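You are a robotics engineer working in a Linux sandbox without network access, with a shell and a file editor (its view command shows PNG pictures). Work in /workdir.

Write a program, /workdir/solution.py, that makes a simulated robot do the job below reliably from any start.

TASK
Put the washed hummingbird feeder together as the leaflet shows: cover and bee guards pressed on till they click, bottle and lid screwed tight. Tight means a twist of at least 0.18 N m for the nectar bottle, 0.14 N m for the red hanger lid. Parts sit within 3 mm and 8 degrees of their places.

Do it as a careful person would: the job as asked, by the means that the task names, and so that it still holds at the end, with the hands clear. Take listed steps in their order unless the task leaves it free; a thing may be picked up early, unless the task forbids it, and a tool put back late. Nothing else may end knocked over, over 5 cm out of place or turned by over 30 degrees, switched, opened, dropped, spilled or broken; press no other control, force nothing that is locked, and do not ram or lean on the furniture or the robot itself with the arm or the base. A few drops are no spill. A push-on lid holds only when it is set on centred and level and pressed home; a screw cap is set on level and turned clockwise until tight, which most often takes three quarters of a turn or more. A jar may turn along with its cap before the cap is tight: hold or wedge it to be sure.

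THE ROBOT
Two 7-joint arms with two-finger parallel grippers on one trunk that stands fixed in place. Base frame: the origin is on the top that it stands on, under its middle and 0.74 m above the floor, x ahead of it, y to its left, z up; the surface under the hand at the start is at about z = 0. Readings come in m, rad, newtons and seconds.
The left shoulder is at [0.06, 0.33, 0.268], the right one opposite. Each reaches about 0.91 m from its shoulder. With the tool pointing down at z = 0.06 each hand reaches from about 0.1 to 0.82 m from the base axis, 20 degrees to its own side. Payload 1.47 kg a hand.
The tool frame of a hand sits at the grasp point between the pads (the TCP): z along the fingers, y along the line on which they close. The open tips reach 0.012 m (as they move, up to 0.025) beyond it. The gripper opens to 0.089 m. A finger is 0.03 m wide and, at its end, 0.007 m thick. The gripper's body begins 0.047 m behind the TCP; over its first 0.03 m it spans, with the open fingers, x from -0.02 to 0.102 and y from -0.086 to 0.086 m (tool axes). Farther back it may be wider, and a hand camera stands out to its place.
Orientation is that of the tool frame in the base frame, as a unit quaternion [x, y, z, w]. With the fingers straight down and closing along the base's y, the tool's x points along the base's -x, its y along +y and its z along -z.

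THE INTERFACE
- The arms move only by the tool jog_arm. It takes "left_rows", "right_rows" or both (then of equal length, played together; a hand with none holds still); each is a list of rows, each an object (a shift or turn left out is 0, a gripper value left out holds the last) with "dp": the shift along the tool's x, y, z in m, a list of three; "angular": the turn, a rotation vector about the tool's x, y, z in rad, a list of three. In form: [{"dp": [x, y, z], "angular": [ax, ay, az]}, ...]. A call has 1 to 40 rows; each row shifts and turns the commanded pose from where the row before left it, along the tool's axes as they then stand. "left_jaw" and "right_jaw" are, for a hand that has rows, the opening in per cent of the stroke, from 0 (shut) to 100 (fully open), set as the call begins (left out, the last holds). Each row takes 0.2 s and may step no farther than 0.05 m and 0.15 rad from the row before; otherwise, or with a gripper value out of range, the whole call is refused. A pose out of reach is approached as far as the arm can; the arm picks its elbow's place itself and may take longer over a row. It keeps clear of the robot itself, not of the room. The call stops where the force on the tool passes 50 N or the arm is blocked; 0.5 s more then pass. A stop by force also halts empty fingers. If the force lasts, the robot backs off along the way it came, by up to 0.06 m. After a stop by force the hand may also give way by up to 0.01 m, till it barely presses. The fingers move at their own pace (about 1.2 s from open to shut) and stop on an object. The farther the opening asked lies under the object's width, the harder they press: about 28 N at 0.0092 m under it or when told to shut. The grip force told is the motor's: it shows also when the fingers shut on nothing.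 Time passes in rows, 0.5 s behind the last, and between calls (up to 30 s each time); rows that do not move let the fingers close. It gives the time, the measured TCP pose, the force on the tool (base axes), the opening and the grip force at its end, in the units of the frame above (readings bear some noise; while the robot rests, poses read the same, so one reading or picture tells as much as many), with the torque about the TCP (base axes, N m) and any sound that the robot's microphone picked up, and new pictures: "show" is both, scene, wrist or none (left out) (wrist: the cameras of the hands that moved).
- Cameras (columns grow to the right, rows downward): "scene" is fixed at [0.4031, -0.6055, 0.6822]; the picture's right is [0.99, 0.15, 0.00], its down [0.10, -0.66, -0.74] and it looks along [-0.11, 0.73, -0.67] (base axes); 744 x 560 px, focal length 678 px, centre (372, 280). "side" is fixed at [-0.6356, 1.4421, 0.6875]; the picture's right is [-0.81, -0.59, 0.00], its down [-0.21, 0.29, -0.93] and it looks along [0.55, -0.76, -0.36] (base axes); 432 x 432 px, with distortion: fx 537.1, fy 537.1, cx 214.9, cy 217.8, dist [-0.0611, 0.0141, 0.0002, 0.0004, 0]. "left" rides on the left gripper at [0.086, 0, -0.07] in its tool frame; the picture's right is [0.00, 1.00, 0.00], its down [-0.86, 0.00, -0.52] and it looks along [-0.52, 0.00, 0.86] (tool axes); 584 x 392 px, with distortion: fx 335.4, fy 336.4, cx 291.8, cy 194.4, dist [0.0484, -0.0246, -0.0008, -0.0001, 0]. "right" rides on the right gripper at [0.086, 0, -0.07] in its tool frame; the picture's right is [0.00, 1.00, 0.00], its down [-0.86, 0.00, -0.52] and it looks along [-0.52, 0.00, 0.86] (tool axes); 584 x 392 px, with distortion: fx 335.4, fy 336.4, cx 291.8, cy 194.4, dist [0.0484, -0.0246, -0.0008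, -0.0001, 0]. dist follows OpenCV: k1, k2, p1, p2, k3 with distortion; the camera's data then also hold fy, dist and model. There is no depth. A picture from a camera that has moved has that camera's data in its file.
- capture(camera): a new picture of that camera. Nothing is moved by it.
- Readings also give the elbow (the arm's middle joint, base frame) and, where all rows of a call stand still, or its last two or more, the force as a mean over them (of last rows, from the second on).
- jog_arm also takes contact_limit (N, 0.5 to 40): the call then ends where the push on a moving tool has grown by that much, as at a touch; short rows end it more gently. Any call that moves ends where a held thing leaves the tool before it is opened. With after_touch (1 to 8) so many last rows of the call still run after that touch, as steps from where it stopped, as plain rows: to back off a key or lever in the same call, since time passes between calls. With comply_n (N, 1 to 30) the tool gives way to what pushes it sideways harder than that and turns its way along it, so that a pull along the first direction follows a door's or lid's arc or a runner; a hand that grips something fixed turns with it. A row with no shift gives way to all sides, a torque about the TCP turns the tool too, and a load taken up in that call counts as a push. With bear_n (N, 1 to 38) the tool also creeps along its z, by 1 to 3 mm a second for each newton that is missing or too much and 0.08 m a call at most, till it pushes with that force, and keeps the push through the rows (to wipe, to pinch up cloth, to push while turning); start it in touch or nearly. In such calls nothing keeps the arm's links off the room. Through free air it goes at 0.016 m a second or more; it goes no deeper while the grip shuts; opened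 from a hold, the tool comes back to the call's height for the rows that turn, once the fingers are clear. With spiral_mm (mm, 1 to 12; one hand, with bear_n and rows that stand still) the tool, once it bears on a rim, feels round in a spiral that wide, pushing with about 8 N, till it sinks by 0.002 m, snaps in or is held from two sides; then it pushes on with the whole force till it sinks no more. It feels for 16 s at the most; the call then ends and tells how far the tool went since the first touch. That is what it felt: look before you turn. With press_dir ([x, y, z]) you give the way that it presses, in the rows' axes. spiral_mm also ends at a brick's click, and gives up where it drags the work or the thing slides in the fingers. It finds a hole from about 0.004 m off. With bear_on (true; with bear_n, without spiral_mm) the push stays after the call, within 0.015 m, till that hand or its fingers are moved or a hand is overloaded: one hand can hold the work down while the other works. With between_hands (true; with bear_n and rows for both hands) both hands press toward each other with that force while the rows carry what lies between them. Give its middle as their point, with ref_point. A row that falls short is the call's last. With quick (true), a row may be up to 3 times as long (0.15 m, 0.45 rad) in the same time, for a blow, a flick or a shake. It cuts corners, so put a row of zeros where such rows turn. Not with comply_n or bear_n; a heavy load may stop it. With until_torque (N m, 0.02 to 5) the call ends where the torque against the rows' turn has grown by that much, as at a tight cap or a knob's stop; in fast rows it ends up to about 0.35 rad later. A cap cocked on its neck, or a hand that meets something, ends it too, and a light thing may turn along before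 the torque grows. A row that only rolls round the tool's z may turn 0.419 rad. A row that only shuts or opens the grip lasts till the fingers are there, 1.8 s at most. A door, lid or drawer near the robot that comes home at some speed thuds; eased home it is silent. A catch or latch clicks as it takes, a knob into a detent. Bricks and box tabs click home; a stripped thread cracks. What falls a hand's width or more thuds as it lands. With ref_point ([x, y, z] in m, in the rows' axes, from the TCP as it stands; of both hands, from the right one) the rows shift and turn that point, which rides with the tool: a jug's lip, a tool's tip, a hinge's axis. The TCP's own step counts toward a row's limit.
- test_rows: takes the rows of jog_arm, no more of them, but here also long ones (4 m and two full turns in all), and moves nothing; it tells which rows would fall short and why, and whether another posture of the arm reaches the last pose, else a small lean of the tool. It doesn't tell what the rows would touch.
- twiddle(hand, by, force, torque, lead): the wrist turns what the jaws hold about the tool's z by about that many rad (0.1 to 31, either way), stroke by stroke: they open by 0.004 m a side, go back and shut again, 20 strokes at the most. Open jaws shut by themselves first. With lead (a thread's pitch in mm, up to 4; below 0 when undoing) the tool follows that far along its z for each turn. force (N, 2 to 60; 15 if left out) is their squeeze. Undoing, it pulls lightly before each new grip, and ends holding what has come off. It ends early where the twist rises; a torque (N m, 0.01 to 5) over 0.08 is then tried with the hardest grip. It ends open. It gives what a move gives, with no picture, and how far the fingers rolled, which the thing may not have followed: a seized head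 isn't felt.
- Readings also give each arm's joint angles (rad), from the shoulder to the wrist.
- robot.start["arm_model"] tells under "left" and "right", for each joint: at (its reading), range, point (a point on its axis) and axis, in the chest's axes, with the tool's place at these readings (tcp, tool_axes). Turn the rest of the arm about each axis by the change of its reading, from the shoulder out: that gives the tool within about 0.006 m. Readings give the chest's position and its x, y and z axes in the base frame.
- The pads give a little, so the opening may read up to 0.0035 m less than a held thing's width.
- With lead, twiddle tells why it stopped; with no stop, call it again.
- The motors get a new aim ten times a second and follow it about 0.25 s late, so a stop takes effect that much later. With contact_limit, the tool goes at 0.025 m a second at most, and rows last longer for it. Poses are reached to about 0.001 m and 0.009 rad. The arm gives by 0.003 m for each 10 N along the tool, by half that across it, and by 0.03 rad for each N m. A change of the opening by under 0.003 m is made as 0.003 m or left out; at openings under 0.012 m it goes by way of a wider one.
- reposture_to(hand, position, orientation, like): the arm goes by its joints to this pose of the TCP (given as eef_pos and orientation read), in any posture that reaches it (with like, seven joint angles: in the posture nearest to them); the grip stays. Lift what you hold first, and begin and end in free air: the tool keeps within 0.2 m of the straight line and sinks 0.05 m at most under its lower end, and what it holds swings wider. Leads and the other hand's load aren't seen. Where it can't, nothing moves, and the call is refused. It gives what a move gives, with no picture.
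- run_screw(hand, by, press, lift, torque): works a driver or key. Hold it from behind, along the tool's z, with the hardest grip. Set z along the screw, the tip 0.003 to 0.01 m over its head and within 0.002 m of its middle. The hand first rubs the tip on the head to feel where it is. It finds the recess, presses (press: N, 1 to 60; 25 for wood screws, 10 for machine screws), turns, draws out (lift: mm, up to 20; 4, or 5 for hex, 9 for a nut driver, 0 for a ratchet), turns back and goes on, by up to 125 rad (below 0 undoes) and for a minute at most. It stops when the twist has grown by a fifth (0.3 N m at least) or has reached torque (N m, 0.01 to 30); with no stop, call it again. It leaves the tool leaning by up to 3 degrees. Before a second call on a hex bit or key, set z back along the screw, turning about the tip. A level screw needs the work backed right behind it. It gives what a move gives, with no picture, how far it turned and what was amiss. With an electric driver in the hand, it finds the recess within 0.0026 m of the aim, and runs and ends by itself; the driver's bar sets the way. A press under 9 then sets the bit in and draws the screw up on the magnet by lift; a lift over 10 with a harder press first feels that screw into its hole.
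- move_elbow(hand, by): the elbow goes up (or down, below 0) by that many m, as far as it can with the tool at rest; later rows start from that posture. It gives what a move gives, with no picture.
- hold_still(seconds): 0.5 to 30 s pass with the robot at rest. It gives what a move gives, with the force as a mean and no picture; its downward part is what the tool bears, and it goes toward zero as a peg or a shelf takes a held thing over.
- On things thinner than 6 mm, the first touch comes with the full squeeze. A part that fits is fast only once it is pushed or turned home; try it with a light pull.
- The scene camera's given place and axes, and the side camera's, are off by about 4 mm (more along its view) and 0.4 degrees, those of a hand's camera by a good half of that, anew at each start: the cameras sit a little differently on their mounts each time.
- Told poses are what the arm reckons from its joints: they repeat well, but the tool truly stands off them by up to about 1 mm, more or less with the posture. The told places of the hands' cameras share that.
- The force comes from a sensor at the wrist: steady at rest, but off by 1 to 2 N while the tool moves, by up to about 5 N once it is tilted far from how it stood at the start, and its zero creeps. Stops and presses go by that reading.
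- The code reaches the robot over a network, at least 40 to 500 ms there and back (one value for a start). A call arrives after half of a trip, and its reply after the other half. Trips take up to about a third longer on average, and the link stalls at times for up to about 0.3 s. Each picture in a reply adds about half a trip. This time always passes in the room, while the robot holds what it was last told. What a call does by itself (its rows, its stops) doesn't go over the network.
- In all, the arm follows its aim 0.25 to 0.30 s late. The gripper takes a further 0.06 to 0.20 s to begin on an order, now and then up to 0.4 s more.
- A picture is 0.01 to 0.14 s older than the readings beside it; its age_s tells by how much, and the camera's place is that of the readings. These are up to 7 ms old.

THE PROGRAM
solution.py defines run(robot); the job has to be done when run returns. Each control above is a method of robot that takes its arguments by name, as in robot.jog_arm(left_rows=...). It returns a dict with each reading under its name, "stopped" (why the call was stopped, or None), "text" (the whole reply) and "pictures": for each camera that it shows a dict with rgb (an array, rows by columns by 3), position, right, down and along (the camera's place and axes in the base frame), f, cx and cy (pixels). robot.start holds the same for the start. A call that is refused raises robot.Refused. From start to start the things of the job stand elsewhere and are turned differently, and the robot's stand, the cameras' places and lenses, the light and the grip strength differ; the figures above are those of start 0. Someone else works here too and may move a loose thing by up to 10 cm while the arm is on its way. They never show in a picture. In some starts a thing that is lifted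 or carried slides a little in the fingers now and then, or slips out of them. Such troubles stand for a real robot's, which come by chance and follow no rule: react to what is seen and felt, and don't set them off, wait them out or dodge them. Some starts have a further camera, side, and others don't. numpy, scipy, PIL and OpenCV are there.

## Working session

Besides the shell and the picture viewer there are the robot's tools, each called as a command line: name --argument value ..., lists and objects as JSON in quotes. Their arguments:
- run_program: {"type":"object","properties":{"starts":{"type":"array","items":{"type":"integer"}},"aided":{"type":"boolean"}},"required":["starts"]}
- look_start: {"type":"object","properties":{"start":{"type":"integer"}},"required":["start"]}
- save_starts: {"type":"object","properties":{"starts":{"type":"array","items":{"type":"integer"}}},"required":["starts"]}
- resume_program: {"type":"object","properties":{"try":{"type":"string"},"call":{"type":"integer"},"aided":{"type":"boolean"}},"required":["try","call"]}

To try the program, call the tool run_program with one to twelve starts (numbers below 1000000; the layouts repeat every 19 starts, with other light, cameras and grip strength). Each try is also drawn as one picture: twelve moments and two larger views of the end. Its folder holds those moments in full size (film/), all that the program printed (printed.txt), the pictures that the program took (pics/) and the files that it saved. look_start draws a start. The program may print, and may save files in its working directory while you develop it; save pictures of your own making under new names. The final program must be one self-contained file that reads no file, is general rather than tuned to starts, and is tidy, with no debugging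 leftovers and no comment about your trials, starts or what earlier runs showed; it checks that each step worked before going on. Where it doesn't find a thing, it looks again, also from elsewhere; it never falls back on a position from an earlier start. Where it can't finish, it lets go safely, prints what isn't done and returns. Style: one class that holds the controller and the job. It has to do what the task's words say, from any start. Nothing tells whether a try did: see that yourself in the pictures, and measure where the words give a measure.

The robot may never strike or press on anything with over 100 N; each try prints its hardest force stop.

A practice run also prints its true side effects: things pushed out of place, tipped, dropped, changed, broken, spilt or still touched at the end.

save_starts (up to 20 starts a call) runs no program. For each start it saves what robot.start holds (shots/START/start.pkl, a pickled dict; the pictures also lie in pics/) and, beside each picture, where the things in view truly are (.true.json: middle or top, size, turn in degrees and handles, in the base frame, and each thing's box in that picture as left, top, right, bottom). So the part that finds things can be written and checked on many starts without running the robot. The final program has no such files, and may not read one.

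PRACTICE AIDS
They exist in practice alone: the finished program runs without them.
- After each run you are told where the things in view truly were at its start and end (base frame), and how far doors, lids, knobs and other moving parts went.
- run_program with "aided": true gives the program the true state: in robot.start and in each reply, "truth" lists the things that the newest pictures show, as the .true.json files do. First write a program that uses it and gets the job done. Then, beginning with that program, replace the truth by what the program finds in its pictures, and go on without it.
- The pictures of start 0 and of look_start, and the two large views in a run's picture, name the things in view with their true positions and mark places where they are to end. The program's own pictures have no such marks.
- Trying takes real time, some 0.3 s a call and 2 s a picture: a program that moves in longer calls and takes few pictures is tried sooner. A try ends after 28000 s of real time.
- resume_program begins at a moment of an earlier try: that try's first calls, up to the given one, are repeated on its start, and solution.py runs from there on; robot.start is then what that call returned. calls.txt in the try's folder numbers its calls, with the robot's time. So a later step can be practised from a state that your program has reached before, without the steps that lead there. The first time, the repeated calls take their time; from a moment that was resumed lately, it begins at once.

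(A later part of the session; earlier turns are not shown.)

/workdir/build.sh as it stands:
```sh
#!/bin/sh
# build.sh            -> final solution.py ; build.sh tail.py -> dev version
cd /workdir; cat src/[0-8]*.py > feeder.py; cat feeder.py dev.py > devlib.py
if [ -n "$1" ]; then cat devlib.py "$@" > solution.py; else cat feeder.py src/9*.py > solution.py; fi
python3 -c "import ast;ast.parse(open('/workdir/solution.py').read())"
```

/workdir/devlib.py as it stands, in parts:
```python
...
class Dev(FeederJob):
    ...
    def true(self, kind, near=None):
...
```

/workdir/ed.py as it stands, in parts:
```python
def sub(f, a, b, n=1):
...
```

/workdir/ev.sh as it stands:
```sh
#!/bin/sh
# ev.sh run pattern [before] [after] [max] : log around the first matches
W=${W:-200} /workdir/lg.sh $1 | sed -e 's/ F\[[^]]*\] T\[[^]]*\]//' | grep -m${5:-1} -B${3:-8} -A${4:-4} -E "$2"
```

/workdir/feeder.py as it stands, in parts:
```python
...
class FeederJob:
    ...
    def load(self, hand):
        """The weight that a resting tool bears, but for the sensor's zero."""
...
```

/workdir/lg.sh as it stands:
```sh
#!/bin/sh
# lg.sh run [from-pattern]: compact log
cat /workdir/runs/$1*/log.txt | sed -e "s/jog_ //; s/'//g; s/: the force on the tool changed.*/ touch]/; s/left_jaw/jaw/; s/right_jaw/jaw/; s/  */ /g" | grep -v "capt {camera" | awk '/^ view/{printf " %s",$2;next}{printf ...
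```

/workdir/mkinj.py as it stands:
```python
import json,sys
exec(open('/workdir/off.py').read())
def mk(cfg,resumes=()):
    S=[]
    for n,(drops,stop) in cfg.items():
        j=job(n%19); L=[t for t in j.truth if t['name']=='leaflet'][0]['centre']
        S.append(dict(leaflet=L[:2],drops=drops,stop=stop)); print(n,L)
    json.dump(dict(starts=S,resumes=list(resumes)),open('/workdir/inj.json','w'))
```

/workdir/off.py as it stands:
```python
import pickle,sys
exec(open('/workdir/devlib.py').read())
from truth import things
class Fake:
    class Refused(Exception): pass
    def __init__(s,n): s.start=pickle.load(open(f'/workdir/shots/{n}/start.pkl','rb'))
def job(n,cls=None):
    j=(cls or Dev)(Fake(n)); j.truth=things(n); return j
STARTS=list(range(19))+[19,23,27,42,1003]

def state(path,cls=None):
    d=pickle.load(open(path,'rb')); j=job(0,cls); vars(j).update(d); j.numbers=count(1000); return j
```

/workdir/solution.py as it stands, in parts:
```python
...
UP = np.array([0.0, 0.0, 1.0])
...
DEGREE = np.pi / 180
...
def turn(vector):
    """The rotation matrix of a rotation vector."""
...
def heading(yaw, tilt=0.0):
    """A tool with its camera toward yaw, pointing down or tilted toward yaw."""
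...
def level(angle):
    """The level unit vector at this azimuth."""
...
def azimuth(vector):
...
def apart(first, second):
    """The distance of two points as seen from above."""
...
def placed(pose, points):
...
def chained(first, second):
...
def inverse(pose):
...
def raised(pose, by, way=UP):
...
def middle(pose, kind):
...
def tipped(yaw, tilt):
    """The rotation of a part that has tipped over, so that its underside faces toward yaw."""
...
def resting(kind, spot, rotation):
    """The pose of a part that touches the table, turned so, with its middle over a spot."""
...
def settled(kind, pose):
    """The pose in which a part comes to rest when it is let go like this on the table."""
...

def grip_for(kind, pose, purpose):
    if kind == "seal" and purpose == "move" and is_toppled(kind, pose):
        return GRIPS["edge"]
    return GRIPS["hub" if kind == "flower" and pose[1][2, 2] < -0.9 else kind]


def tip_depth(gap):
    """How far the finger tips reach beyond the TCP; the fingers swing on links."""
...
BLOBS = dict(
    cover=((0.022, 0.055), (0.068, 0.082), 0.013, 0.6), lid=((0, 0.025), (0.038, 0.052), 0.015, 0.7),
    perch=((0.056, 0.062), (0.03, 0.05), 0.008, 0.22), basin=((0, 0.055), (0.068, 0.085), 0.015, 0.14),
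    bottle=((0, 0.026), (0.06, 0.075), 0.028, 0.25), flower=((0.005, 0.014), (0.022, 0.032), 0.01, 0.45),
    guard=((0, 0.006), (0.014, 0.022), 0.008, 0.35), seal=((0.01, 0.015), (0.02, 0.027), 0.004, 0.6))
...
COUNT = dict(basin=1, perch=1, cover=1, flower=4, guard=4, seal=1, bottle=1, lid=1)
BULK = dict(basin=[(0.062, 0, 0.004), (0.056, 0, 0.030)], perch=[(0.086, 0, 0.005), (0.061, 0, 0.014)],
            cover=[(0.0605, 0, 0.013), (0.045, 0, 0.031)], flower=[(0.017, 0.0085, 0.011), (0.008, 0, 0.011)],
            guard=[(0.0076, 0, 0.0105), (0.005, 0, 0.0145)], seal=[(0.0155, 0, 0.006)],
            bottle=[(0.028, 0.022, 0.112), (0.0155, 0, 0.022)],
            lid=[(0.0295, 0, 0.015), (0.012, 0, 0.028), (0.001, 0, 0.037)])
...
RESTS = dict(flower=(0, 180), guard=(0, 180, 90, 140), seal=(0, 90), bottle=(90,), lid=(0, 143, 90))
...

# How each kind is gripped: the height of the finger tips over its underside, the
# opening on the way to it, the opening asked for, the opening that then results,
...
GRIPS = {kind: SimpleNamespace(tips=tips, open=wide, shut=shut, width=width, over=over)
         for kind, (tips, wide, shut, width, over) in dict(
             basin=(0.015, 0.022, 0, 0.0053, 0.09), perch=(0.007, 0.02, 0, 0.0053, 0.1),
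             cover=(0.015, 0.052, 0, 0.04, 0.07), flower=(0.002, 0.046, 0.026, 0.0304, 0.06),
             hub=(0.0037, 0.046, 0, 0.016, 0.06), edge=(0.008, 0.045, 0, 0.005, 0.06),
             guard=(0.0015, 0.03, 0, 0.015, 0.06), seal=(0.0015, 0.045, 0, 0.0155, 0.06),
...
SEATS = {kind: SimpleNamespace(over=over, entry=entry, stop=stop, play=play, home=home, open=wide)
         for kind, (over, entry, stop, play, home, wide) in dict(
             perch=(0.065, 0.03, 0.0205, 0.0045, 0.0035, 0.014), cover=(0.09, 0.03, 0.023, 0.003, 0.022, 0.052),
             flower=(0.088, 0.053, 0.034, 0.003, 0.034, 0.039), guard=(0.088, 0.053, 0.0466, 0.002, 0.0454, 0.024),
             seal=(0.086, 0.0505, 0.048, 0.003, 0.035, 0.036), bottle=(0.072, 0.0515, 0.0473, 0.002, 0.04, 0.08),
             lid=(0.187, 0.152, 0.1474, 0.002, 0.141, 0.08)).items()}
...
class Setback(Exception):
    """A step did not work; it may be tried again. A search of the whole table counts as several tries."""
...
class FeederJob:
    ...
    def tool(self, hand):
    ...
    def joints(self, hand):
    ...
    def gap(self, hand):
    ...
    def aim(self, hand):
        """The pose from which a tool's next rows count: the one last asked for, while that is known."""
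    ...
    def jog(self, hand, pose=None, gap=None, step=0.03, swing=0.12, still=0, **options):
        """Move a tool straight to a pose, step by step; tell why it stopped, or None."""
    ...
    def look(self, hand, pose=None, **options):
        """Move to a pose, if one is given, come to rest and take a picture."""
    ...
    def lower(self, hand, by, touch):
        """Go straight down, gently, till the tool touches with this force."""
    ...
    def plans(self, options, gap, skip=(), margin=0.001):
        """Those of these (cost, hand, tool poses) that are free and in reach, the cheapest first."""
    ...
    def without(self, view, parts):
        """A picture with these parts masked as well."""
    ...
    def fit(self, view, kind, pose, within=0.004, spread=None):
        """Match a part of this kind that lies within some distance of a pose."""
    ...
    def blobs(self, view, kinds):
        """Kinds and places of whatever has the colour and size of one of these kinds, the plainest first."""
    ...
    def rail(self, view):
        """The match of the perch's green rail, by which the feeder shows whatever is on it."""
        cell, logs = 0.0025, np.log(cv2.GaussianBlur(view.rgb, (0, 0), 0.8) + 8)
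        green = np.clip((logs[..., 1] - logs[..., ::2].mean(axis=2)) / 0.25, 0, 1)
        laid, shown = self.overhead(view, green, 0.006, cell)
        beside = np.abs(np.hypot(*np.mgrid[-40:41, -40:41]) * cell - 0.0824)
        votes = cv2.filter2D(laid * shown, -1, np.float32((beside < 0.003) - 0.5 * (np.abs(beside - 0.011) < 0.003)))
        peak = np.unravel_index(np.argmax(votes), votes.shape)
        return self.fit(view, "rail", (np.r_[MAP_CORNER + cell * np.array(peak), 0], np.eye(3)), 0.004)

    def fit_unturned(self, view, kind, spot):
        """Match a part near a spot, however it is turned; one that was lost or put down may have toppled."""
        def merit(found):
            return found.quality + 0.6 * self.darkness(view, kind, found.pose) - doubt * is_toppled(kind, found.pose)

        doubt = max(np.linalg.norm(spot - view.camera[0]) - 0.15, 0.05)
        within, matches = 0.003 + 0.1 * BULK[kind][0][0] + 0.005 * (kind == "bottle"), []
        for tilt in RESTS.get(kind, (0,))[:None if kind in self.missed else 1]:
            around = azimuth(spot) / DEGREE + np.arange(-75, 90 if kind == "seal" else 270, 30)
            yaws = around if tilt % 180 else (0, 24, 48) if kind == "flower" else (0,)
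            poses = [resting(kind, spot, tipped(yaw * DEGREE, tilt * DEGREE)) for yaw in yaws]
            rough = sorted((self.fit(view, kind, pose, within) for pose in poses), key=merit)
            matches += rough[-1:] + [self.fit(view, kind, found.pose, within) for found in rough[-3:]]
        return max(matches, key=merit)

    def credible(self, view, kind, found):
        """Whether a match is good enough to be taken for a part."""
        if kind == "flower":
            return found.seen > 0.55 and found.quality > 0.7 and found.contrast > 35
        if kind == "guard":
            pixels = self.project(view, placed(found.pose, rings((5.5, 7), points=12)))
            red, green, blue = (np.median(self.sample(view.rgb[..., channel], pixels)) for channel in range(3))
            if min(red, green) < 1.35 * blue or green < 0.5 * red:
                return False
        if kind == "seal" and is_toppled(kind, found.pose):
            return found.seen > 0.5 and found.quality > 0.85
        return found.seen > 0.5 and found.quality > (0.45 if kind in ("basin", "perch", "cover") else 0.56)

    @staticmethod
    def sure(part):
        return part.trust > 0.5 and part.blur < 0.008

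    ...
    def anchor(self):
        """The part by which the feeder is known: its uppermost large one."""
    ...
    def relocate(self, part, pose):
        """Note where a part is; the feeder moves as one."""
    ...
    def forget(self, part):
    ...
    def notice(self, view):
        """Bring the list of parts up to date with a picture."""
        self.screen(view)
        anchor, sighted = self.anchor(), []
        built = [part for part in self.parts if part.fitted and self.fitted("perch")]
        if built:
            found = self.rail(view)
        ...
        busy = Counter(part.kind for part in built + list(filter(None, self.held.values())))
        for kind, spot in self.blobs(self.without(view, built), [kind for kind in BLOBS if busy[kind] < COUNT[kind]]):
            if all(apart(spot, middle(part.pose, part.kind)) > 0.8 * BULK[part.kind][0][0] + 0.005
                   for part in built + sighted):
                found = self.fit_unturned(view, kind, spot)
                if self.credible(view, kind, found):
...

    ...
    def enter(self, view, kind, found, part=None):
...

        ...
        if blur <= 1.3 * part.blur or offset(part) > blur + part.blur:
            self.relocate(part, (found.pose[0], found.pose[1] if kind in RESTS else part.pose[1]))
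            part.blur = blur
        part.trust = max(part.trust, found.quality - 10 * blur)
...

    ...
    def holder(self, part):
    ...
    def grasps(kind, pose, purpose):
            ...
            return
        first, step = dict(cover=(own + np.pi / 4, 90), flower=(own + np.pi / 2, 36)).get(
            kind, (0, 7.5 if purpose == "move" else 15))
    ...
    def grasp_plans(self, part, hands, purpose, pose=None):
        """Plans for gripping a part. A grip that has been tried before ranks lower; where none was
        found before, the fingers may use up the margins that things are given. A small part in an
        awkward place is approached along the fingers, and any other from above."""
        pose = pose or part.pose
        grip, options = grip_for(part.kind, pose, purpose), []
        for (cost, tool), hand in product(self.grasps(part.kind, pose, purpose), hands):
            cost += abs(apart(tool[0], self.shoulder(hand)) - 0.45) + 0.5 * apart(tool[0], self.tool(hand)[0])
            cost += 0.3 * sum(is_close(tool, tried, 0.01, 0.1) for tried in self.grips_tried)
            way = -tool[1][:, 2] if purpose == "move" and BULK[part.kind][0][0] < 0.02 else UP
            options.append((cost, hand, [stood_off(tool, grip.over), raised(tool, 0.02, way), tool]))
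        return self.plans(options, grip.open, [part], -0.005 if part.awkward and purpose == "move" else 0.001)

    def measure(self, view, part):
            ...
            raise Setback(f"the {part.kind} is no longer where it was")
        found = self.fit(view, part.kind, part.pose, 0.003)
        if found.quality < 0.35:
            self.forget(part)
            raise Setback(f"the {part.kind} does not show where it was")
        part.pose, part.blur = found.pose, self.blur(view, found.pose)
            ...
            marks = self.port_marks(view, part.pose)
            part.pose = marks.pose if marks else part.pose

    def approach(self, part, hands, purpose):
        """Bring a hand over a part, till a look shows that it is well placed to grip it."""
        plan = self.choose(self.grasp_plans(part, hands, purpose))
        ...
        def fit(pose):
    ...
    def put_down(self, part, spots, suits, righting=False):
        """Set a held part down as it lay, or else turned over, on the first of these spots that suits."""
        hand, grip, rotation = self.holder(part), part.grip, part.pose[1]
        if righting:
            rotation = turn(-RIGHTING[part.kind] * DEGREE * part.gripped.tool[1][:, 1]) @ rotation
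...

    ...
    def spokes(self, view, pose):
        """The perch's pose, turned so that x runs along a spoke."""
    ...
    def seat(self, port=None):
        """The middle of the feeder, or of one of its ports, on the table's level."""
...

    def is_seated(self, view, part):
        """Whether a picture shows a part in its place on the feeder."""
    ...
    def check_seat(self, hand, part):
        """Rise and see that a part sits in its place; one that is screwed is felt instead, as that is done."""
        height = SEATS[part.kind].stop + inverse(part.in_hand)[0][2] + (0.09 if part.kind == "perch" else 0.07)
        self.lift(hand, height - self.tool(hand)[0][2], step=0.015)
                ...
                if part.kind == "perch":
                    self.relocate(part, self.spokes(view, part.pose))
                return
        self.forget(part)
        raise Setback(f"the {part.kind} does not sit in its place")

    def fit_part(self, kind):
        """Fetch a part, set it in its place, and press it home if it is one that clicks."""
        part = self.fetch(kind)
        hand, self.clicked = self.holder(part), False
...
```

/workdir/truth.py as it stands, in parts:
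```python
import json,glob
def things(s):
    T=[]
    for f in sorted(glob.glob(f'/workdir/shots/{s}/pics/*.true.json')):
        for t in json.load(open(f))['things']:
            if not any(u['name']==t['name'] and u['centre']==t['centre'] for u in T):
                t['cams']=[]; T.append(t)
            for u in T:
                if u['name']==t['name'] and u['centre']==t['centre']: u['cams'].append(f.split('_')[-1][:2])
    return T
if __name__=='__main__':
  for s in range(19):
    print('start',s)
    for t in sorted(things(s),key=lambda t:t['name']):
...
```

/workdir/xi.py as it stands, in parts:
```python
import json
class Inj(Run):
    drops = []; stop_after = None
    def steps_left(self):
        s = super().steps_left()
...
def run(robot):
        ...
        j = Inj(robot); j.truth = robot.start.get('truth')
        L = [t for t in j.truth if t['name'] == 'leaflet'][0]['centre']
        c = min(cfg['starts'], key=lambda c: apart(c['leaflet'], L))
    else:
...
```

```bash
cd /workdir && cp -r src src_055 && python3 - <<'E'
from ed import *
import glob
def S(a,b):
    w=[f.split('/')[1][:-3] for f in glob.glob('src/*.py') if a in open(f).read()]
    assert len(w)==1,(w,a); assert open('src/'+w[0]+'.py').read().count(a)==1,a
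    sub(w[0],a,b)
S('''def grip_for(kind, pose, purpose):''','''def is_leaning(kind, pose):
    """Whether a loose perch or cover lies propped up, as it does across the basin's rim."""
    return kind in ("perch", "cover") and pose[0][2] > 0.001


def grip_for(kind, pose, purpose):''')
S('''# How each kind is gripped:''','''# Tilts, in degrees, and heights at which a perch or cover may lean on the basin; how far
# it may be off those along and about the base axes; and the radius of the perch's rail.
LEANS = ((6, 0.009), (13, 0.018), (19, 0.027), (9, 0.028))
LEAN_SPREAD = (0.02, 0.02, 0.01, 0.2, 0.2, 0)
RAIL = 0.0824

# How each kind is gripped:''')
S('''cell - 0.0824)''','''cell - RAIL)''')
S('''            matches += rough[-1:] + [self.fit(view, kind, found.pose, within) for found in rough[-3:]]
        return max(matches, key=merit)
''','''            matches += rough[-1:] + [self.fit(view, kind, found.pose, within) for found in rough[-3:]]
        best = max(matches, key=merit)
        if kind in ("perch", "cover") and kind in self.missed and self.anchor() and apart(spot, self.seat()) < 0.16:
            leaning = self.fit_leaning(view, kind, spot)
            if leaning.pose[0][2] > 0.003 and leaning.quality > best.quality + 0.08:
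                return leaning
        return best

    def fit_leaning(self, view, kind, spot):
        """Match a part that seems to lie near a spot, but may lean on the basin."""
        matches = []
        for tilt, height in LEANS:
            position = spot * [1, 1, 0] + (view.camera[0] - spot) * height / (view.camera[0][2] - spot[2])
            pose = position, turn(tilt * DEGREE * np.cross(UP, level(azimuth(position - self.seat()))))
            for within in (0.015, 0.006):
                matches.append(self.fit(view, kind, pose, within, LEAN_SPREAD))
                pose = matches[-1].pose
        return max(matches, key=lambda found: found.quality)
''')
S('''        for kind, spot in self.blobs(self.without(view, built), [kind for kind in BLOBS if busy[kind] < COUNT[kind]]):
            if all(apart(spot, middle(part.pose, part.kind)) > 0.8 * BULK[part.kind][0][0] + 0.005
                   for part in built + sighted):
''','''        bare = self.without(view, built if busy["cover"] else [])
        for kind, spot in self.blobs(bare, [kind for kind in BLOBS if busy[kind] < COUNT[kind]]):
            if all(apart(spot, middle(part.pose, part.kind)) > 0.8 * BULK[part.kind][0][0] + 0.005
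                   for part in sighted + built * (kind != "cover")):
''')
S('''            self.relocate(part, (found.pose[0], found.pose[1] if kind in RESTS else part.pose[1]))
''','''            unseen = 0.0 if kind in RESTS else azimuth(part.pose[1][:, 0]) - azimuth(found.pose[1][:, 0])
            self.relocate(part, (found.pose[0], found.pose[1] @ turn(unseen * UP)))
''')
S('''        first, step = dict(cover=''','''        if is_leaning(kind, pose):
            # The perch is then taken by its rail, between the spokes, where that is off the table.
            aside, tips, turns = (RAIL, -0.003, (30, 45, 60)) if kind == "perch" else (0, grip.tips, (45,))
            for quarter, yaw, side in product(range(4), turns, (1, -1) if aside else (1,)):
                rotation = pose[1] @ heading((90 * quarter + yaw) * DEGREE)
                spot = placed(pose, tips * UP) + side * aside * rotation[:, 1]
                if spot[2] > 0.004:
                    yield abs(yaw - 45) / 50, (spot - tip_depth(grip.width) * rotation[:, 2], rotation)
            return
        first, step = dict(cover=''')
S('''        """Plans for gripping a part. A grip that has been tried before ranks lower; where none was
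        found before, the fingers may use up the margins that things are given. A small part in an
        awkward place is approached along the fingers, and any other from above."""
        pose = pose or part.pose
        grip, options = grip_for(part.kind, pose, purpose), []
''','''        """Plans for gripping a part. A grip that has been tried before ranks lower; where none was
        found before, the fingers may use up the margins that things are given. A part that leans, or
        a small one in an awkward place, is approached along the fingers, and any other from above."""
        pose = pose or part.pose
        grip, options = grip_for(part.kind, pose, purpose), []
        slanting = is_leaning(part.kind, pose) or purpose == "move" and BULK[part.kind][0][0] < 0.02
''')
S('''            way = -tool[1][:, 2] if purpose == "move" and BULK[part.kind][0][0] < 0.02 else UP
''','''            way = -tool[1][:, 2] if slanting else UP
''')
S('''        found = self.fit(view, part.kind, part.pose, 0.003)
        if found.quality < 0.35:
            self.forget(part)
''','''        found = self.fit(view, part.kind, part.pose, 0.003, LEAN_SPREAD if is_leaning(part.kind, part.pose) else None)
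        if found.quality < 0.35:
            self.forget(part)
''')
S('''            part.pose = marks.pose if marks else part.pose
''','''            part.pose = marks.pose if marks else part.pose
        elif part.kind == "perch":
            part.pose = self.spokes(view, part.pose)
''')
S('''        hand, grip, rotation = self.holder(part), part.grip, part.pose[1]
''','''        hand, grip, rotation = self.holder(part), part.grip, settled(part.kind, part.pose)[1]
''')
S('''    def is_seated(self, view, part):''','''    def pull_seal(self, hand, part):
        """Take a seal out of the socket, if it stands on its edge in there."""
        grip, yaw = GRIPS["edge"], azimuth(self.tool(hand)[1][:, 0])
        for turned in (0, -np.sign(self.joints(hand)[6]) * 1.0):
            self.jog(hand, (self.seat() + 0.1 * UP, heading(yaw + turned)), gap=SEATS["seal"].open)
            self.lower(hand, 0.1 - SEATS["seal"].entry - 0.0015 - tip_depth(grip.width), 5)
            self.jog(hand, gap=0)
            part.pose = resting("seal", self.seat(), tipped(yaw + turned + np.pi / 2, np.pi / 2))
            part.in_hand = chained(inverse(self.tool(hand)), raised(part.pose, SEATS["seal"].home))
            view = self.look(hand, raised(self.aim(hand), 0.045), step=0.01)
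            if self.gap(hand) > 0.003:
                self.held[hand], part.fitted, part.grip, part.gripped = part, False, grip, view
                raise Setback("the seal stood on its edge in the socket")

    def ease_perch(self, hand, part, view):
        """Press gently on the high side of the perch, if it has jammed on its way down the basin."""
        pose = self.fit(view, "perch", raised(part.pose, 0.005), 0.006, LEAN_SPREAD).pose
        spot, start = self.seat() - RAIL * level(azimuth(pose[1][:, 2])), self.aim(hand)
        over, low = ((spot + height * UP, start[1]) for height in (0.08, 0.01 + tip_depth(0)))
        if apart(pose[0], self.seat()) < 0.006 and any(self.plans([(0, hand, [over, low])], 0, [part])):
            self.jog(hand, over, gap=0)
            self.lower(hand, over[0][2] - low[0][2], 6)
            self.jog(hand, over)
            self.jog(hand, start)

    def is_seated(self, view, part):''')
S('''        """Rise and see that a part sits in its place; one that is screwed is felt instead, as that is done."""
''','''        """Rise and see that a part sits in its place, and tend to one that does not.
        One that is screwed is felt instead, as that is done."""
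''')
S('''                    self.relocate(part, self.spokes(view, part.pose))
                return
        self.forget(part)
''','''                    self.relocate(part, self.spokes(view, part.pose))
                return
            if part.kind == "perch":
                self.ease_perch(hand, part, view)
        if part.kind == "seal":
            self.pull_seal(hand, part)
        self.forget(part)
''')
E
./build.sh && awk 'length>120' solution.py; cat inj.json | head -c 600; echo; grep -n "def tell" -A6 dev.py | cut -c1-200; ls runs/055_start208/state* runs/055_start613/state*
```

```text
{"starts": [], "resumes": [{"state": "039_start406/state358", "drops": [], "stop": "seal"}]}
48:    def tell(self, *kinds):
49-        self.call('capture', camera='scene')
50-        for k in kinds:
51-            for t in self.true(k): log('   TRUE', k, mm(t['centre']), 'yaw', t['yaw'], 'tilt', t['tilt'], mm(t['foot_top_z']), {a: b for a, b in t.items() if a not in ('name', 'centre', 'yaw', 'til
52-def load_view(path):
53-    d = pickle.load(open(path + '.pkl', 'rb')); d['rgb'] = cv2.imread(path + '.png')[..., ::-1].astype(np.float32)
54-    return SimpleNamespace(**d)
runs/055_start208/state070.pkl
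runs/055_start208/state1111.pkl
runs/055_start208/state221.pkl
runs/055_start208/state223.pkl
runs/055_start208/state390.pkl
runs/055_start208/state540.pkl
runs/055_start208/state703.pkl
runs/055_start208/state845.pkl
runs/055_start208/state987.pkl
runs/055_start613/state1109.pkl
runs/055_start613/state1408.pkl
runs/055_start613/state312.pkl
runs/055_start613/state348.pkl
runs/055_start613/state454.pkl
runs/055_start613/state551.pkl
runs/055_start613/state589.pkl
runs/055_start613/state820.pkl
```

```bash
cd /workdir && python3 - <<'E'
s=open('xi.py').read()
s=s.replace("""        L = [t for t in j.truth if t['name'] == 'leaflet'][0]['centre']
        c = min(cfg['starts'], key=lambda c: apart(c['leaflet'], L))""","""        T = {t['name']: t['centre'] for t in j.truth if t['name'] in ('nectar basin', 'red basin cover', 'nectar bottle')}
        c = min(cfg['starts'], key=lambda c: sum(apart(c['at'][k], v) for k, v in T.items() if k in c['at']))""")
s=s.replace("class Inj(Run):\n","class Inj(Run):\n    TRIES = 6\n")
open('xi.py','w').write(s)
open('mkinj.py','w').write('''import json,glob
def mk(starts, resumes=()):
    """starts: {layout: (drops, stop)}; resumes: [(state, drops, stop)]"""
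    out=[]
    for n,(drops,stop) in starts.items():
        at={}
        for f in glob.glob(f'shots/{n}/**/*.true.json',recursive=True):
            d=json.load(open(f)); d=d if isinstance(d,list) else d.get('things') or d.get('truth')
            at.update({t['name']:t['centre'] for t in d if t['name'] in ('nectar basin','red basin cover','nectar bottle')})
        assert len(at)>=2,n
        out.append(dict(at=at,drops=drops,stop=stop))
    json.dump(dict(starts=out,resumes=[dict(state=s,drops=d,stop=t) for s,d,t in resumes]),open('inj.json','w'))
''')
from mkinj import mk
mk({0:([['perch',8,0],['cover',125,90]],'cover'),1:([['perch',20,70],['cover',95,200]],'cover'),2:([['perch',40,140],['cover',65,300]],'cover'),
    3:([['perch',70,210],['cover',40,20]],'cover'),7:([['perch',100,280],['cover',20,130]],'cover'),8:([['perch',130,330],['cover',8,250]],'cover')})
E
./build.sh xr.py xi.py
```

```text
(no output)
```

run_program --starts '[0,1,2,3,7,8]' --aided true

```text
start 0: the program ran to its end; ended at 196 s after 110 calls; force stops 0; side effects: none; picture: runs/056_start0/film.png
truly, at the start (base frame, m): nectar basin middle [0.337, 0.223, 0.015], turned -179.0 degrees; green perch ring middle [0.305, 0.481, 0.006], turned 153.0 degrees; white feeder flower middle [0.612, 0.371, 0.006], turned -92.0 degrees; white feeder flower middle [0.546, 0.143, 0.006], turned 68.0 degrees; white feeder flower middle [0.411, 0.095, 0.006], turned -109.0 degrees; white feeder flower middle [0.485, 0.15, 0.006], turned -168.0 degrees; black seal ring middle [0.291, -0.121, 0.003], turned -90.0 degrees; red basin cover middle [0.173, -0.177, 0.016], turned 18.0 degrees; yellow bee guard middle [0.571, -0.023, 0.007], turned 49.0 degrees; yellow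 bee guard middle [0.476, 0.076, 0.007], turned 107.0 degrees; yellow bee guard middle [0.168, 0.212, 0.007], turned 10.0 degrees; yellow bee guard middle [0.286, 0.094, 0.007], turned -125.0 degrees; nectar bottle middle [0.358, 0.013, 0.028], turned 18.0 degrees; red hanger lid middle [0.498, 0.009, 0.018], turned -105.0 degrees; leaflet middle [0.712, 0.108, 0.133], turned -86.0 degrees
truly, at the end (base frame, m): nectar basin middle [0.338, 0.221, 0.015], turned 180.0 degrees; green perch ring middle [0.339, 0.219, 0.025], turned 147.0 degrees; white feeder flower middle [0.612, 0.371, 0.006], turned -92.0 degrees; white feeder flower middle [0.546, 0.143, 0.006], turned 68.0 degrees; white feeder flower middle [0.411, 0.095, 0.006], turned -109.0 degrees; white feeder flower middle [0.485, 0.15, 0.006], turned -168.0 degrees; black seal ring middle [0.291, -0.121, 0.003], turned -90.0 degrees; red basin cover middle [0.173, -0.177, 0.016], turned 18.0 degrees; yellow bee guard middle [0.571, -0.023, 0.007], turned 49.0 degrees; yellow bee guard middle [0.476, 0.076, 0.007], turned 107.0 degrees; yellow bee guard middle [0.168, 0.212, 0.007], turned 10.0 degrees; yellow bee guard middle [0.286, 0.094, 0.007], turned -125.0 degrees; nectar bottle middle [0.358, 0.013, 0.028], turned 18.0 degrees; red hanger lid middle [0.498, 0.009, 0.018], turned -105.0 degrees; leaflet middle [0.712, 0.108, 0.133], turned -86.0 degrees
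Setback in placing perch 1 of 1: the perch does not sit in its place
Setback in placing perch 1 of 1: the fingers do not get down to the perch
Setback in placing perch 1 of 1: the fingers did not get hold of the perch
Setback in placing perch 1 of 1: the fingers do not get down to the perch
Setback in placing perch 1 of 1: the fingers do not get down to the perch
Setback in placing perch 1 of 1: the fingers did not get hold of the perch
Not done: placing perch 1 of 1, placing cover 1 of 1, placing flower 1 of 4, placing flower 2 of 4, placing flower 3 of 4, placing flower 4 of 4, placing guard 1 of 4, placing guard 2 of 4, placing guard 3 of 4, placing guard 4 of 4, placing seal 1 of 1, placing bottle 1 of 1, screwing the bottle tight, placing lid 1 of 1, screwing the lid tight

start 1: the program ran to its end; ended at 289 s after 130 calls; force stops 0; side effects: none; picture: runs/056_start1/film.png
truly, at the start (base frame, m): nectar basin middle [0.381, 0.204, 0.015], turned 1.0 degrees; green perch ring middle [0.282, 0.503, 0.006], turned 170.0 degrees; white feeder flower middle [0.428, 0.444, 0.006], turned 82.0 degrees; white feeder flower middle [0.475, 0.329, 0.006], turned 101.0 degrees; white feeder flower middle [0.414, 0.046, 0.006], turned 71.0 degrees; white feeder flower middle [0.531, 0.203, 0.006], turned 155.0 degrees; black seal ring middle [0.231, -0.106, 0.003], turned -75.0 degrees; red basin cover middle [0.204, 0.094, 0.016], turned 56.0 degrees; yellow bee guard middle [0.538, 0.366, 0.007], turned 64.0 degrees; yellow bee guard middle [0.472, 0.283, 0.007], turned 166.0 degrees; yellow bee guard middle [0.528, 0.01, 0.007], turned 20.0 degrees; yellow bee guard middle [0.291, 0.245, 0.007], turned -169.0 degrees; nectar bottle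 middle [0.415, -0.181, 0.028], turned -68.0 degrees; red hanger lid middle [0.257, -0.219, 0.018], turned -115.0 degrees; leaflet middle [0.693, 0.252, 0.133], turned -95.0 degrees
truly, at the end (base frame, m): nectar basin middle [0.401, 0.183, 0.015], turned 1.0 degrees; green perch ring middle [0.401, 0.185, 0.026], turned 176.0 degrees; white feeder flower middle [0.428, 0.444, 0.006], turned 82.0 degrees; white feeder flower middle [0.475, 0.329, 0.006], turned 101.0 degrees; white feeder flower middle [0.414, 0.046, 0.006], turned 71.0 degrees; white feeder flower middle [0.531, 0.203, 0.006], turned 155.0 degrees; black seal ring middle [0.231, -0.106, 0.003], turned -75.0 degrees; red basin cover middle [0.204, 0.094, 0.016], turned 56.0 degrees; yellow bee guard middle [0.538, 0.366, 0.007], turned 64.0 degrees; yellow bee guard middle [0.472, 0.283, 0.007], turned 166.0 degrees; yellow bee guard middle [0.528, 0.01, 0.007], turned 20.0 degrees; yellow bee guard middle [0.291, 0.245, 0.007], turned -169.0 degrees; nectar bottle middle [0.415, -0.181, 0.028], turned -68.0 degrees; red hanger lid middle [0.257, -0.219, 0.018], turned -115.0 degrees; leaflet middle [0.693, 0.252, 0.133], turned -95.0 degrees
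Setback in placing perch 1 of 1: the perch slipped out of the left hand
Setback in placing perch 1 of 1: the fingers did not get hold of the perch
Setback in placing perch 1 of 1: the fingers did not get hold of the perch
Setback in placing perch 1 of 1: the fingers did not get hold of the perch
Setback in placing perch 1 of 1: the fingers do not get down to the perch
Setback in placing perch 1 of 1: the fingers did not get hold of the perch
Not done: placing perch 1 of 1, placing cover 1 of 1, placing flower 1 of 4, placing flower 2 of 4, placing flower 3 of 4, placing flower 4 of 4, placing guard 1 of 4, placing guard 2 of 4, placing guard 3 of 4, placing guard 4 of 4, placing seal 1 of 1, placing bottle 1 of 1, screwing the bottle tight, placing lid 1 of 1, screwing the lid tight

start 2: the program ran to its end; ended at 187 s after 90 calls; force stops 0; side effects: none; picture: runs/056_start2/film.png
truly, at the start (base frame, m): nectar basin middle [0.421, 0.306, 0.015], turned -14.0 degrees; green perch ring middle [0.195, 0.51, 0.006], turned 58.0 degrees; white feeder flower middle [0.371, 0.546, 0.006], turned 93.0 degrees; white feeder flower middle [0.426, 0.499, 0.006], turned 132.0 degrees; white feeder flower middle [0.449, 0.437, 0.006], turned -66.0 degrees; white feeder flower middle [0.209, 0.126, 0.006], turned -45.0 degrees; black seal ring middle [0.278, 0.026, 0.003], turned 8.0 degrees; red basin cover middle [0.394, 0.009, 0.016], turned 88.0 degrees; yellow bee guard middle [0.242, 0.204, 0.007], turned -93.0 degrees; yellow bee guard middle [0.422, 0.183, 0.007], turned -85.0 degrees; yellow bee guard middle [0.286, 0.151, 0.007], turned 90.0 degrees; yellow bee guard middle [0.506, 0.158, 0.007], turned -10.0 degrees; nectar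 bottle middle [0.294, -0.184, 0.028], turned 101.0 degrees; red hanger lid middle [0.184, -0.131, 0.018], turned -136.0 degrees; leaflet middle [0.698, 0.3, 0.133], turned -90.0 degrees
truly, at the end (base frame, m): nectar basin middle [0.419, 0.298, 0.015], turned -14.0 degrees; green perch ring middle [0.419, 0.297, 0.01], turned 75.0 degrees; white feeder flower middle [0.371, 0.546, 0.006], turned 93.0 degrees; white feeder flower middle [0.426, 0.499, 0.006], turned 132.0 degrees; white feeder flower middle [0.449, 0.437, 0.006], turned -66.0 degrees; white feeder flower middle [0.209, 0.126, 0.006], turned -45.0 degrees; black seal ring middle [0.278, 0.026, 0.003], turned 8.0 degrees; red basin cover middle [0.394, 0.009, 0.016], turned 88.0 degrees; yellow bee guard middle [0.242, 0.204, 0.007], turned -93.0 degrees; yellow bee guard middle [0.422, 0.183, 0.007], turned -85.0 degrees; yellow bee guard middle [0.286, 0.151, 0.007], turned 90.0 degrees; yellow bee guard middle [0.506, 0.158, 0.007], turned -10.0 degrees; nectar bottle middle [0.294, -0.184, 0.028], turned 101.0 degrees; red hanger lid middle [0.184, -0.131, 0.018], turned -136.0 degrees; leaflet middle [0.698, 0.3, 0.133], turned -90.0 degrees
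Setback in placing perch 1 of 1: the perch slipped out of the left hand
Setback in placing perch 1 of 1: the fingers do not get down to the perch
Setback in placing perch 1 of 1: the fingers do not get down to the perch
Setback in placing perch 1 of 1: the fingers do not get down to the perch
Setback in placing perch 1 of 1: the fingers did not get hold of the perch
Setback in placing perch 1 of 1: the perch is out of reach
Not done: placing perch 1 of 1, placing cover 1 of 1, placing flower 1 of 4, placing flower 2 of 4, placing flower 3 of 4, placing flower 4 of 4, placing guard 1 of 4, placing guard 2 of 4, placing guard 3 of 4, placing guard 4 of 4, placing seal 1 of 1, placing bottle 1 of 1, screwing the bottle tight, placing lid 1 of 1, screwing the lid tight

start 3: the program ran to its end; ended at 179 s after 96 calls; force stops 0; side effects: none; picture: runs/056_start3/film.png
truly, at the start (base frame, m): nectar basin middle [0.431, 0.287, 0.015], turned 86.0 degrees; green perch ring middle [0.27, 0.513, 0.006], turned 36.0 degrees; white feeder flower middle [0.519, 0.517, 0.006], turned 127.0 degrees; white feeder flower middle [0.48, 0.172, 0.006], turned -147.0 degrees; white feeder flower middle [0.451, 0.582, 0.006], turned -87.0 degrees; white feeder flower middle [0.319, 0.258, 0.006], turned 36.0 degrees; black seal ring middle [0.181, -0.021, 0.003], turned 117.0 degrees; red basin cover middle [0.34, 0.058, 0.016], turned -169.0 degrees; yellow bee guard middle [0.573, 0.359, 0.007], turned -121.0 degrees; yellow bee guard middle [0.418, 0.428, 0.007], turned 22.0 degrees; yellow bee guard middle [0.229, 0.174, 0.007], turned 148.0 degrees; yellow bee guard middle [0.187, -0.165, 0.007], turned -117.0 degrees; nectar bottle middle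 [0.522, 0.018, 0.028], turned -108.0 degrees; red hanger lid middle [0.358, -0.137, 0.018], turned -118.0 degrees; leaflet middle [0.723, 0.318, 0.133], turned -88.0 degrees
truly, at the end (base frame, m): nectar basin middle [0.431, 0.289, 0.015], turned 87.0 degrees; green perch ring middle [0.422, 0.272, 0.031], turned -14.0 degrees; white feeder flower middle [0.519, 0.517, 0.006], turned 127.0 degrees; white feeder flower middle [0.531, 0.214, 0.006], turned -148.0 degrees; white feeder flower middle [0.451, 0.582, 0.006], turned -87.0 degrees; white feeder flower middle [0.346, 0.289, 0.006], turned 1.0 degrees; black seal ring middle [0.181, -0.021, 0.003], turned 117.0 degrees; red basin cover middle [0.34, 0.058, 0.016], turned -169.0 degrees; yellow bee guard middle [0.573, 0.359, 0.007], turned -121.0 degrees; yellow bee guard middle [0.418, 0.428, 0.007], turned 22.0 degrees; yellow bee guard middle [0.229, 0.174, 0.007], turned 148.0 degrees; yellow bee guard middle [0.187, -0.165, 0.007], turned -117.0 degrees; nectar bottle middle [0.522, 0.018, 0.028], turned -108.0 degrees; red hanger lid middle [0.358, -0.137, 0.018], turned -118.0 degrees; leaflet middle [0.723, 0.318, 0.133], turned -88.0 degrees
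Setback in placing perch 1 of 1: the perch slipped out of the left hand
Setback in placing perch 1 of 1: the fingers do not get down to the perch
Setback in placing perch 1 of 1: the fingers do not get down to the perch
Setback in placing perch 1 of 1: the fingers do not get down to the perch
Setback in placing perch 1 of 1: the fingers did not get hold of the perch
Setback in placing perch 1 of 1: the fingers did not get hold of the perch
Not done: placing perch 1 of 1, placing cover 1 of 1, placing flower 1 of 4, placing flower 2 of 4, placing flower 3 of 4, placing flower 4 of 4, placing guard 1 of 4, placing guard 2 of 4, placing guard 3 of 4, placing guard 4 of 4, placing seal 1 of 1, placing bottle 1 of 1, screwing the bottle tight, placing lid 1 of 1, screwing the lid tight

start 7: the program ran to its end; ended at 186 s after 89 calls; force stops 0; side effects: none; picture: runs/056_start7/film.png
truly, at the start (base frame, m): nectar basin middle [0.295, -0.093, 0.015], turned 129.0 degrees; green perch ring middle [0.22, 0.143, 0.006], turned -158.0 degrees; white feeder flower middle [0.509, 0.096, 0.006], turned -161.0 degrees; white feeder flower middle [0.434, 0.151, 0.006], turned 137.0 degrees; white feeder flower middle [0.55, -0.008, 0.006], turned -43.0 degrees; white feeder flower middle [0.226, -0.221, 0.006], turned 93.0 degrees; black seal ring middle [0.325, -0.542, 0.003], turned 83.0 degrees; red basin cover middle [0.469, -0.253, 0.016], turned -81.0 degrees; yellow bee guard middle [0.544, -0.359, 0.007], turned 38.0 degrees; yellow bee guard middle [0.316, -0.214, 0.007], turned -11.0 degrees; yellow bee guard middle [0.57, -0.133, 0.007], turned -172.0 degrees; yellow bee guard middle [0.495, -0.506, 0.007], turned 161.0 degrees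; nectar bottle middle [0.444, -0.043, 0.028], turned -78.0 degrees; red hanger lid middle [0.314, -0.4, 0.018], turned 116.0 degrees; leaflet middle [0.721, -0.12, 0.133], turned -86.0 degrees
truly, at the end (base frame, m): nectar basin middle [0.294, -0.092, 0.015], turned 129.0 degrees; green perch ring middle [0.296, -0.192, 0.025], turned -177.0 degrees; white feeder flower middle [0.509, 0.096, 0.006], turned -161.0 degrees; white feeder flower middle [0.434, 0.151, 0.006], turned 137.0 degrees; white feeder flower middle [0.55, -0.008, 0.006], turned -43.0 degrees; white feeder flower middle [0.211, -0.231, 0.007], turned 152.0 degrees; black seal ring middle [0.325, -0.542, 0.003], turned 83.0 degrees; red basin cover middle [0.469, -0.253, 0.016], turned -81.0 degrees; yellow bee guard middle [0.544, -0.359, 0.007], turned 38.0 degrees; yellow bee guard middle [0.316, -0.214, 0.007], turned -11.0 degrees; yellow bee guard middle [0.57, -0.133, 0.007], turned -172.0 degrees; yellow bee guard middle [0.495, -0.506, 0.007], turned 161.0 degrees; nectar bottle middle [0.444, -0.043, 0.028], turned -78.0 degrees; red hanger lid middle [0.314, -0.4, 0.018], turned 116.0 degrees; leaflet middle [0.721, -0.12, 0.133], turned -86.0 degrees
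Setback in placing perch 1 of 1: the perch slipped out of the right hand
Setback in placing perch 1 of 1: the fingers do not get down to the perch
Setback in placing perch 1 of 1: the fingers do not get down to the perch
Setback in placing perch 1 of 1: the fingers do not get down to the perch
Setback in placing perch 1 of 1: the fingers do not get down to the perch
Setback in placing perch 1 of 1: the fingers do not get down to the perch
Not done: placing perch 1 of 1, placing cover 1 of 1, placing flower 1 of 4, placing flower 2 of 4, placing flower 3 of 4, placing flower 4 of 4, placing guard 1 of 4, placing guard 2 of 4, placing guard 3 of 4, placing guard 4 of 4, placing seal 1 of 1, placing bottle 1 of 1, screwing the bottle tight, placing lid 1 of 1, screwing the lid tight

start 8: the program ran to its end; ended at 207 s after 120 calls; force stops 0; side effects: none; picture: runs/056_start8/film.png
truly, at the start (base frame, m): nectar basin middle [0.36, 0.25, 0.015], turned -90.0 degrees; green perch ring middle [0.199, 0.485, 0.006], turned -100.0 degrees; white feeder flower middle [0.416, 0.361, 0.006], turned 168.0 degrees; white feeder flower middle [0.449, 0.552, 0.006], turned 27.0 degrees; white feeder flower middle [0.252, 0.289, 0.006], turned -174.0 degrees; white feeder flower middle [0.402, 0.473, 0.006], turned -70.0 degrees; black seal ring middle [0.297, -0.094, 0.003], turned 36.0 degrees; red basin cover middle [0.316, 0.09, 0.016], turned -119.0 degrees; yellow bee guard middle [0.473, 0.303, 0.007], turned -84.0 degrees; yellow bee guard middle [0.522, 0.034, 0.007], turned 37.0 degrees; yellow bee guard middle [0.131, 0.091, 0.007], turned 93.0 degrees; yellow bee guard middle [0.496, 0.249, 0.007], turned 145.0 degrees; nectar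 bottle middle [0.404, -0.112, 0.028], turned 168.0 degrees; red hanger lid middle [0.144, -0.022, 0.018], turned -30.0 degrees; leaflet middle [0.692, 0.203, 0.133], turned -92.0 degrees
truly, at the end (base frame, m): nectar basin middle [0.365, 0.243, 0.015], turned -89.0 degrees; green perch ring middle [0.364, 0.243, 0.01], turned -106.0 degrees; white feeder flower middle [0.416, 0.361, 0.006], turned 168.0 degrees; white feeder flower middle [0.449, 0.552, 0.006], turned 27.0 degrees; white feeder flower middle [0.252, 0.289, 0.006], turned -174.0 degrees; white feeder flower middle [0.402, 0.473, 0.006], turned -70.0 degrees; black seal ring middle [0.297, -0.094, 0.003], turned 36.0 degrees; red basin cover middle [0.365, 0.243, 0.038], turned -102.0 degrees; yellow bee guard middle [0.473, 0.303, 0.007], turned -84.0 degrees; yellow bee guard middle [0.522, 0.034, 0.007], turned 37.0 degrees; yellow bee guard middle [0.131, 0.091, 0.007], turned 93.0 degrees; yellow bee guard middle [0.496, 0.249, 0.007], turned 144.0 degrees; nectar bottle middle [0.404, -0.112, 0.028], turned 168.0 degrees; red hanger lid middle [0.144, -0.022, 0.018], turned -30.0 degrees
Setback in placing perch 1 of 1: the perch slipped out of the left hand
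The feeder is put together.
```

```bash
cd /workdir; W=150 ./ev.sh 056_start7 "DROP" 0 30 | grep -v " repo " | cut -c1-150; for s in 0 1 2 3; do echo == $s; grep -h -E "TRUE|measure perch" runs/056_start$s/log.txt | sed -n 2,4p | cut -c1-140; done
```

```text
## DROP perch 100 280 [295.3 -92.6 0. ]
 TRUE perch [ 318. -203. 24.] yaw -164.0 tilt 12 [-3. 51.] 
 FORGET perch [219.8 142.3 0. ] r[ 0. 0. -23.]
## Setback in placing perch 1 of 1: the perch slipped out of the right hand
37 t69 {jaw: 13.5} r [ 320.2 -248.2 98.6] yaw8 z[ 0.6 -0.2] gap12.1/0.0  v013
 NEW true perch v013 None [ 323.4 -188.7 17.4] q0.68 s0.82 c10 blur34
40 t77 {jaw: 100.0} r [ 296.5 -201.8 358.4] yaw28 z[25.3 13.7] gap88.7/0.2 
41 t78 r [ 296.5 -201.8 358.4] yaw28 z[25.3 13.7] gap88.7/0.2  v014
43 t84 r [ 379.1 -155.9 146. ] yaw-46 z[-3.1 12.2] gap88.7/0.1  v015
 measure perch [ 317.2 -202.8 17. ] r[ 10.9 6. -28.9] true-own [ 0.8 -0.2 -20. ] yaw -164.0 tilt 12
45 t88 r [ 398.7 -191.2 138.5] yaw-74 z[-2.9 11.6] gap88.7/0.1  v016
 measure perch [ 316.4 -202.7 16.5] r[ 11.2 6. -28.6] true-own [ 1.6 -0.3 -19.5] yaw -164.0 tilt 12
46 t92 {jaw: 22.5} r [ 398. -190.8 138.4] yaw-74 z[-2.8 12. ] gap20.1/0.1 
47 t95 r [ 398. -189.7 64.3] yaw-74 z[-3. 12.2] gap20.1/0.0  v017
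48 t96 r [ 396.8 -185. 59.9] yaw-72 z[-3.3 12.1] gap20.1/0.1 
49 t98 {contact_limit: 6} r [ 398.2 -181.2 43. ] yaw-72 z[-3.1 12. ] gap20.1/0.0 ["stopped in row 7 (right hand
## Setback in placing perch 1 of 1: the fingers do not get down to the perch
50 t100 {jaw: 36.11} r [ 398.3 -181.3 43.5] yaw-72 z[-3.1 12. ] gap31.9/0.0 
51 t102 r [ 398. -181.8 102.3] yaw-72 z[-3. 12.1] gap31.9/0.0 
52 t104 {jaw: 100.0} r [ 398.1 -181.6 102.1] yaw-72 z[-3.1 12. ] gap88.7/0.2 
53 t106 r [ 397.3 -187.9 139.2] yaw-72 z[-3.1 12. ] gap88.7/0.0  v018
 measure perch [ 311.7 -200.2 16.6] r[ 11.2 6.2 -31.7] true-own [ 2.3 -0.8 -19.6] yaw -167.0 tilt 12
55 t114 r [ 394.2 -192.5 138.3] yaw-257 z[-2.8 12. ] gap88.7/0.0  v019
 measure perch [ 311.5 -200. 16.6] r[ 10.5 6. -32.3] true-own [ 2.5 -1. -19.6] yaw -167.0 tilt 12
56 t118 {jaw: 22.5} r [ 394.3 -192.5 138.2] yaw-257 z[-2.9 11.5] gap20.1/0.1 
57 t120 r [ 393.9 -192. 63.5] yaw-257 z[-2.9 11.5] gap20.1/0.2  v020
58 t122 r [ 393.6 -190.6 59.6] yaw-257 z[-2.9 11.5] gap20.1/0.1 
== 0
   TRUE perch [338. 225.  27.] yaw 153.0 tilt 15 [-5. 59.] 
   measure perch [336.9 223.5  19.8] r[-14.1  -1.8  17.6] true-own [ -0.9   1.5 -30.8] yaw 154.0 tilt 15
   measure perch [334.9 220.   19.8] r[-11.3   4.4  17.4] true-own [ -0.9   2.  -23.8] yaw 153.0 tilt 13
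== 1
   TRUE perch [413. 199.  31.] yaw 163.0 tilt 17 [-9. 70.] 
   measure perch [412.1 196.9  24.3] r[-11.5  13.5  28.5] true-own [  0.9   2.1 -33.3] yaw 163.0 tilt 17
   measure perch [410.8 197.4  23.6] r[-11.9  13.8  28.5] true-own [  2.2   1.6 -32.6] yaw 163.0 tilt 17
== 2
   TRUE perch [385. 336.  29.] yaw 59.0 tilt 16 [-6. 63.] 
   measure perch [385.5 334.3  21.9] r[-11.7 -10.   13.8] true-own [ -0.5   1.7 -27.9] yaw 59.0 tilt 16
   measure perch [392.4 325.9  23. ] r[-14.5  -7.3  24. ] true-own [ -0.4   2.1 -34. ] yaw 68.0 tilt 17
== 3
   TRUE perch [379. 253.  29.] yaw 28.0 tilt 13 [ 1. 57.] 
   measure perch [379.2 254.1  21.2] r[  7.9  -8.9 -17.1] true-own [ -0.2  -1.1 -20.2] yaw 28.0 tilt 13
   measure perch [379.4 254.1  21.6] r[  8.3  -8.8 -17.1] true-own [ -0.4  -1.1 -20.6] yaw 28.0 tilt 13
```

```bash
cd /workdir && A=runs/056_start7; B=runs/056_start1; python3 mont.py f56 3 0.8 $A/v016.png $A/v017.png $A/v020.png; grep -E "^(49|59|60) " $A/log.txt | cut -c1-330; W=150 ./ev.sh 056_start1 "did not get hold" 9 0 | cut -c1-150; grep -B7 "did not get hold" -m1 $B/log.txt | grep -E "^[0-9]+ " | cut -c1-200
```

```text
49 t98 jog_ {'contact_limit': 6} r [ 398.2 -181.2   43. ] yaw-72 z[-3.1 12. ] F[0.0, -0.2, 1.9] T[-0.03, 0.04, 0.01] gap20.1/0.0 ["stopped in row 7 (right hand): the force on the tool changed by as much as was asked; the commanded pose now lies on the row's line, as far along as the tool got"]
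59 t124 jog_ {'contact_limit': 6} r [ 394.4 -186.9   42. ] yaw-257 z[-3.  11.4] F[-0.1, 0.1, 1.9] T[-0.1, 0.04, 0.02] gap20.5/0.4 ["stopped in row 7 (right hand): the force on the tool changed by as much as was asked; the commanded pose now lies on the row's line, as far along as the tool got"]
60 t126 jog_ {'right_jaw': 36.56} r [ 394.4 -187.    42.3] yaw-257 z[-3.  11.4] F[0.5, 0.2, 1.4] T[-0.09, 0.01, 0.01] gap31.9/0.1 
62 t136 l [499.5 185.7 136.9] yaw73 z[-10. -14.] gap88.8/0.0  v023
 measure perch [410.8 197.4 23.6] r[-11.9 13.8 28.5] true-own [ 2.2 1.6 -32.6] yaw 163.0 tilt 17
63 t140 {jaw: 22.5} l [498.5 186.7 136.6] yaw73 z[-10.1 -14.6] gap19.6/0.1 
64 t142 l [497.9 186.1 61. ] yaw73 z[-10.1 -14.6] gap19.6/0.1  v024
65 t144 l [495.1 181.3 57.7] yaw72 z[-10.4 -14.5] gap19.6/0.1 
66 t147 {contact_limit: 6} l [492.5 177. 37.2] yaw72 z[-10.3 -14.6] gap19.6/0.1 
67 t148 {jaw: 0.0} l [492.5 176.9 36.1] yaw72 z[-10.4 -14.5] gap0.0/22.2 
68 t150 l [492.6 176.9 36.2] yaw72 z[-10.3 -14.5] gap0.0/23.3  v025
 FORGET perch [410.5 196.9 23.6] r[-11.7 13.9 27.3]
## Setback in placing perch 1 of 1: the fingers did not get hold of the perch
65 t144 jog_  l [495.1 181.3  57.7] yaw72 z[-10.4 -14.5] F[-0.2, 0.2, -0.3] T[-0.04, -0.01, 0.03] gap19.6/0.1 
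66 t147 jog_ {'contact_limit': 6} l [492.5 177.   37.2] yaw72 z[-10.3 -14.6] F[0.3, -0.7, 2.2] T[-0.01, 0.0, 0.07] gap19.6/0.1 
67 t148 jog_ {'left_jaw': 0.0} l [492.5 176.9  36.1] yaw72 z[-10.4 -14.5] F[-0.1, 0.0, -0.1] T[0.0, -0.01, 0.01] gap0.0/22.2 
68 t150 jog_  l [492.6 176.9  36.2] yaw72 z[-10.3 -14.5] F[-0.4, 0.2, -0.4] T[-0.05, -0.04, 0.04] gap0.0/23.3 
```

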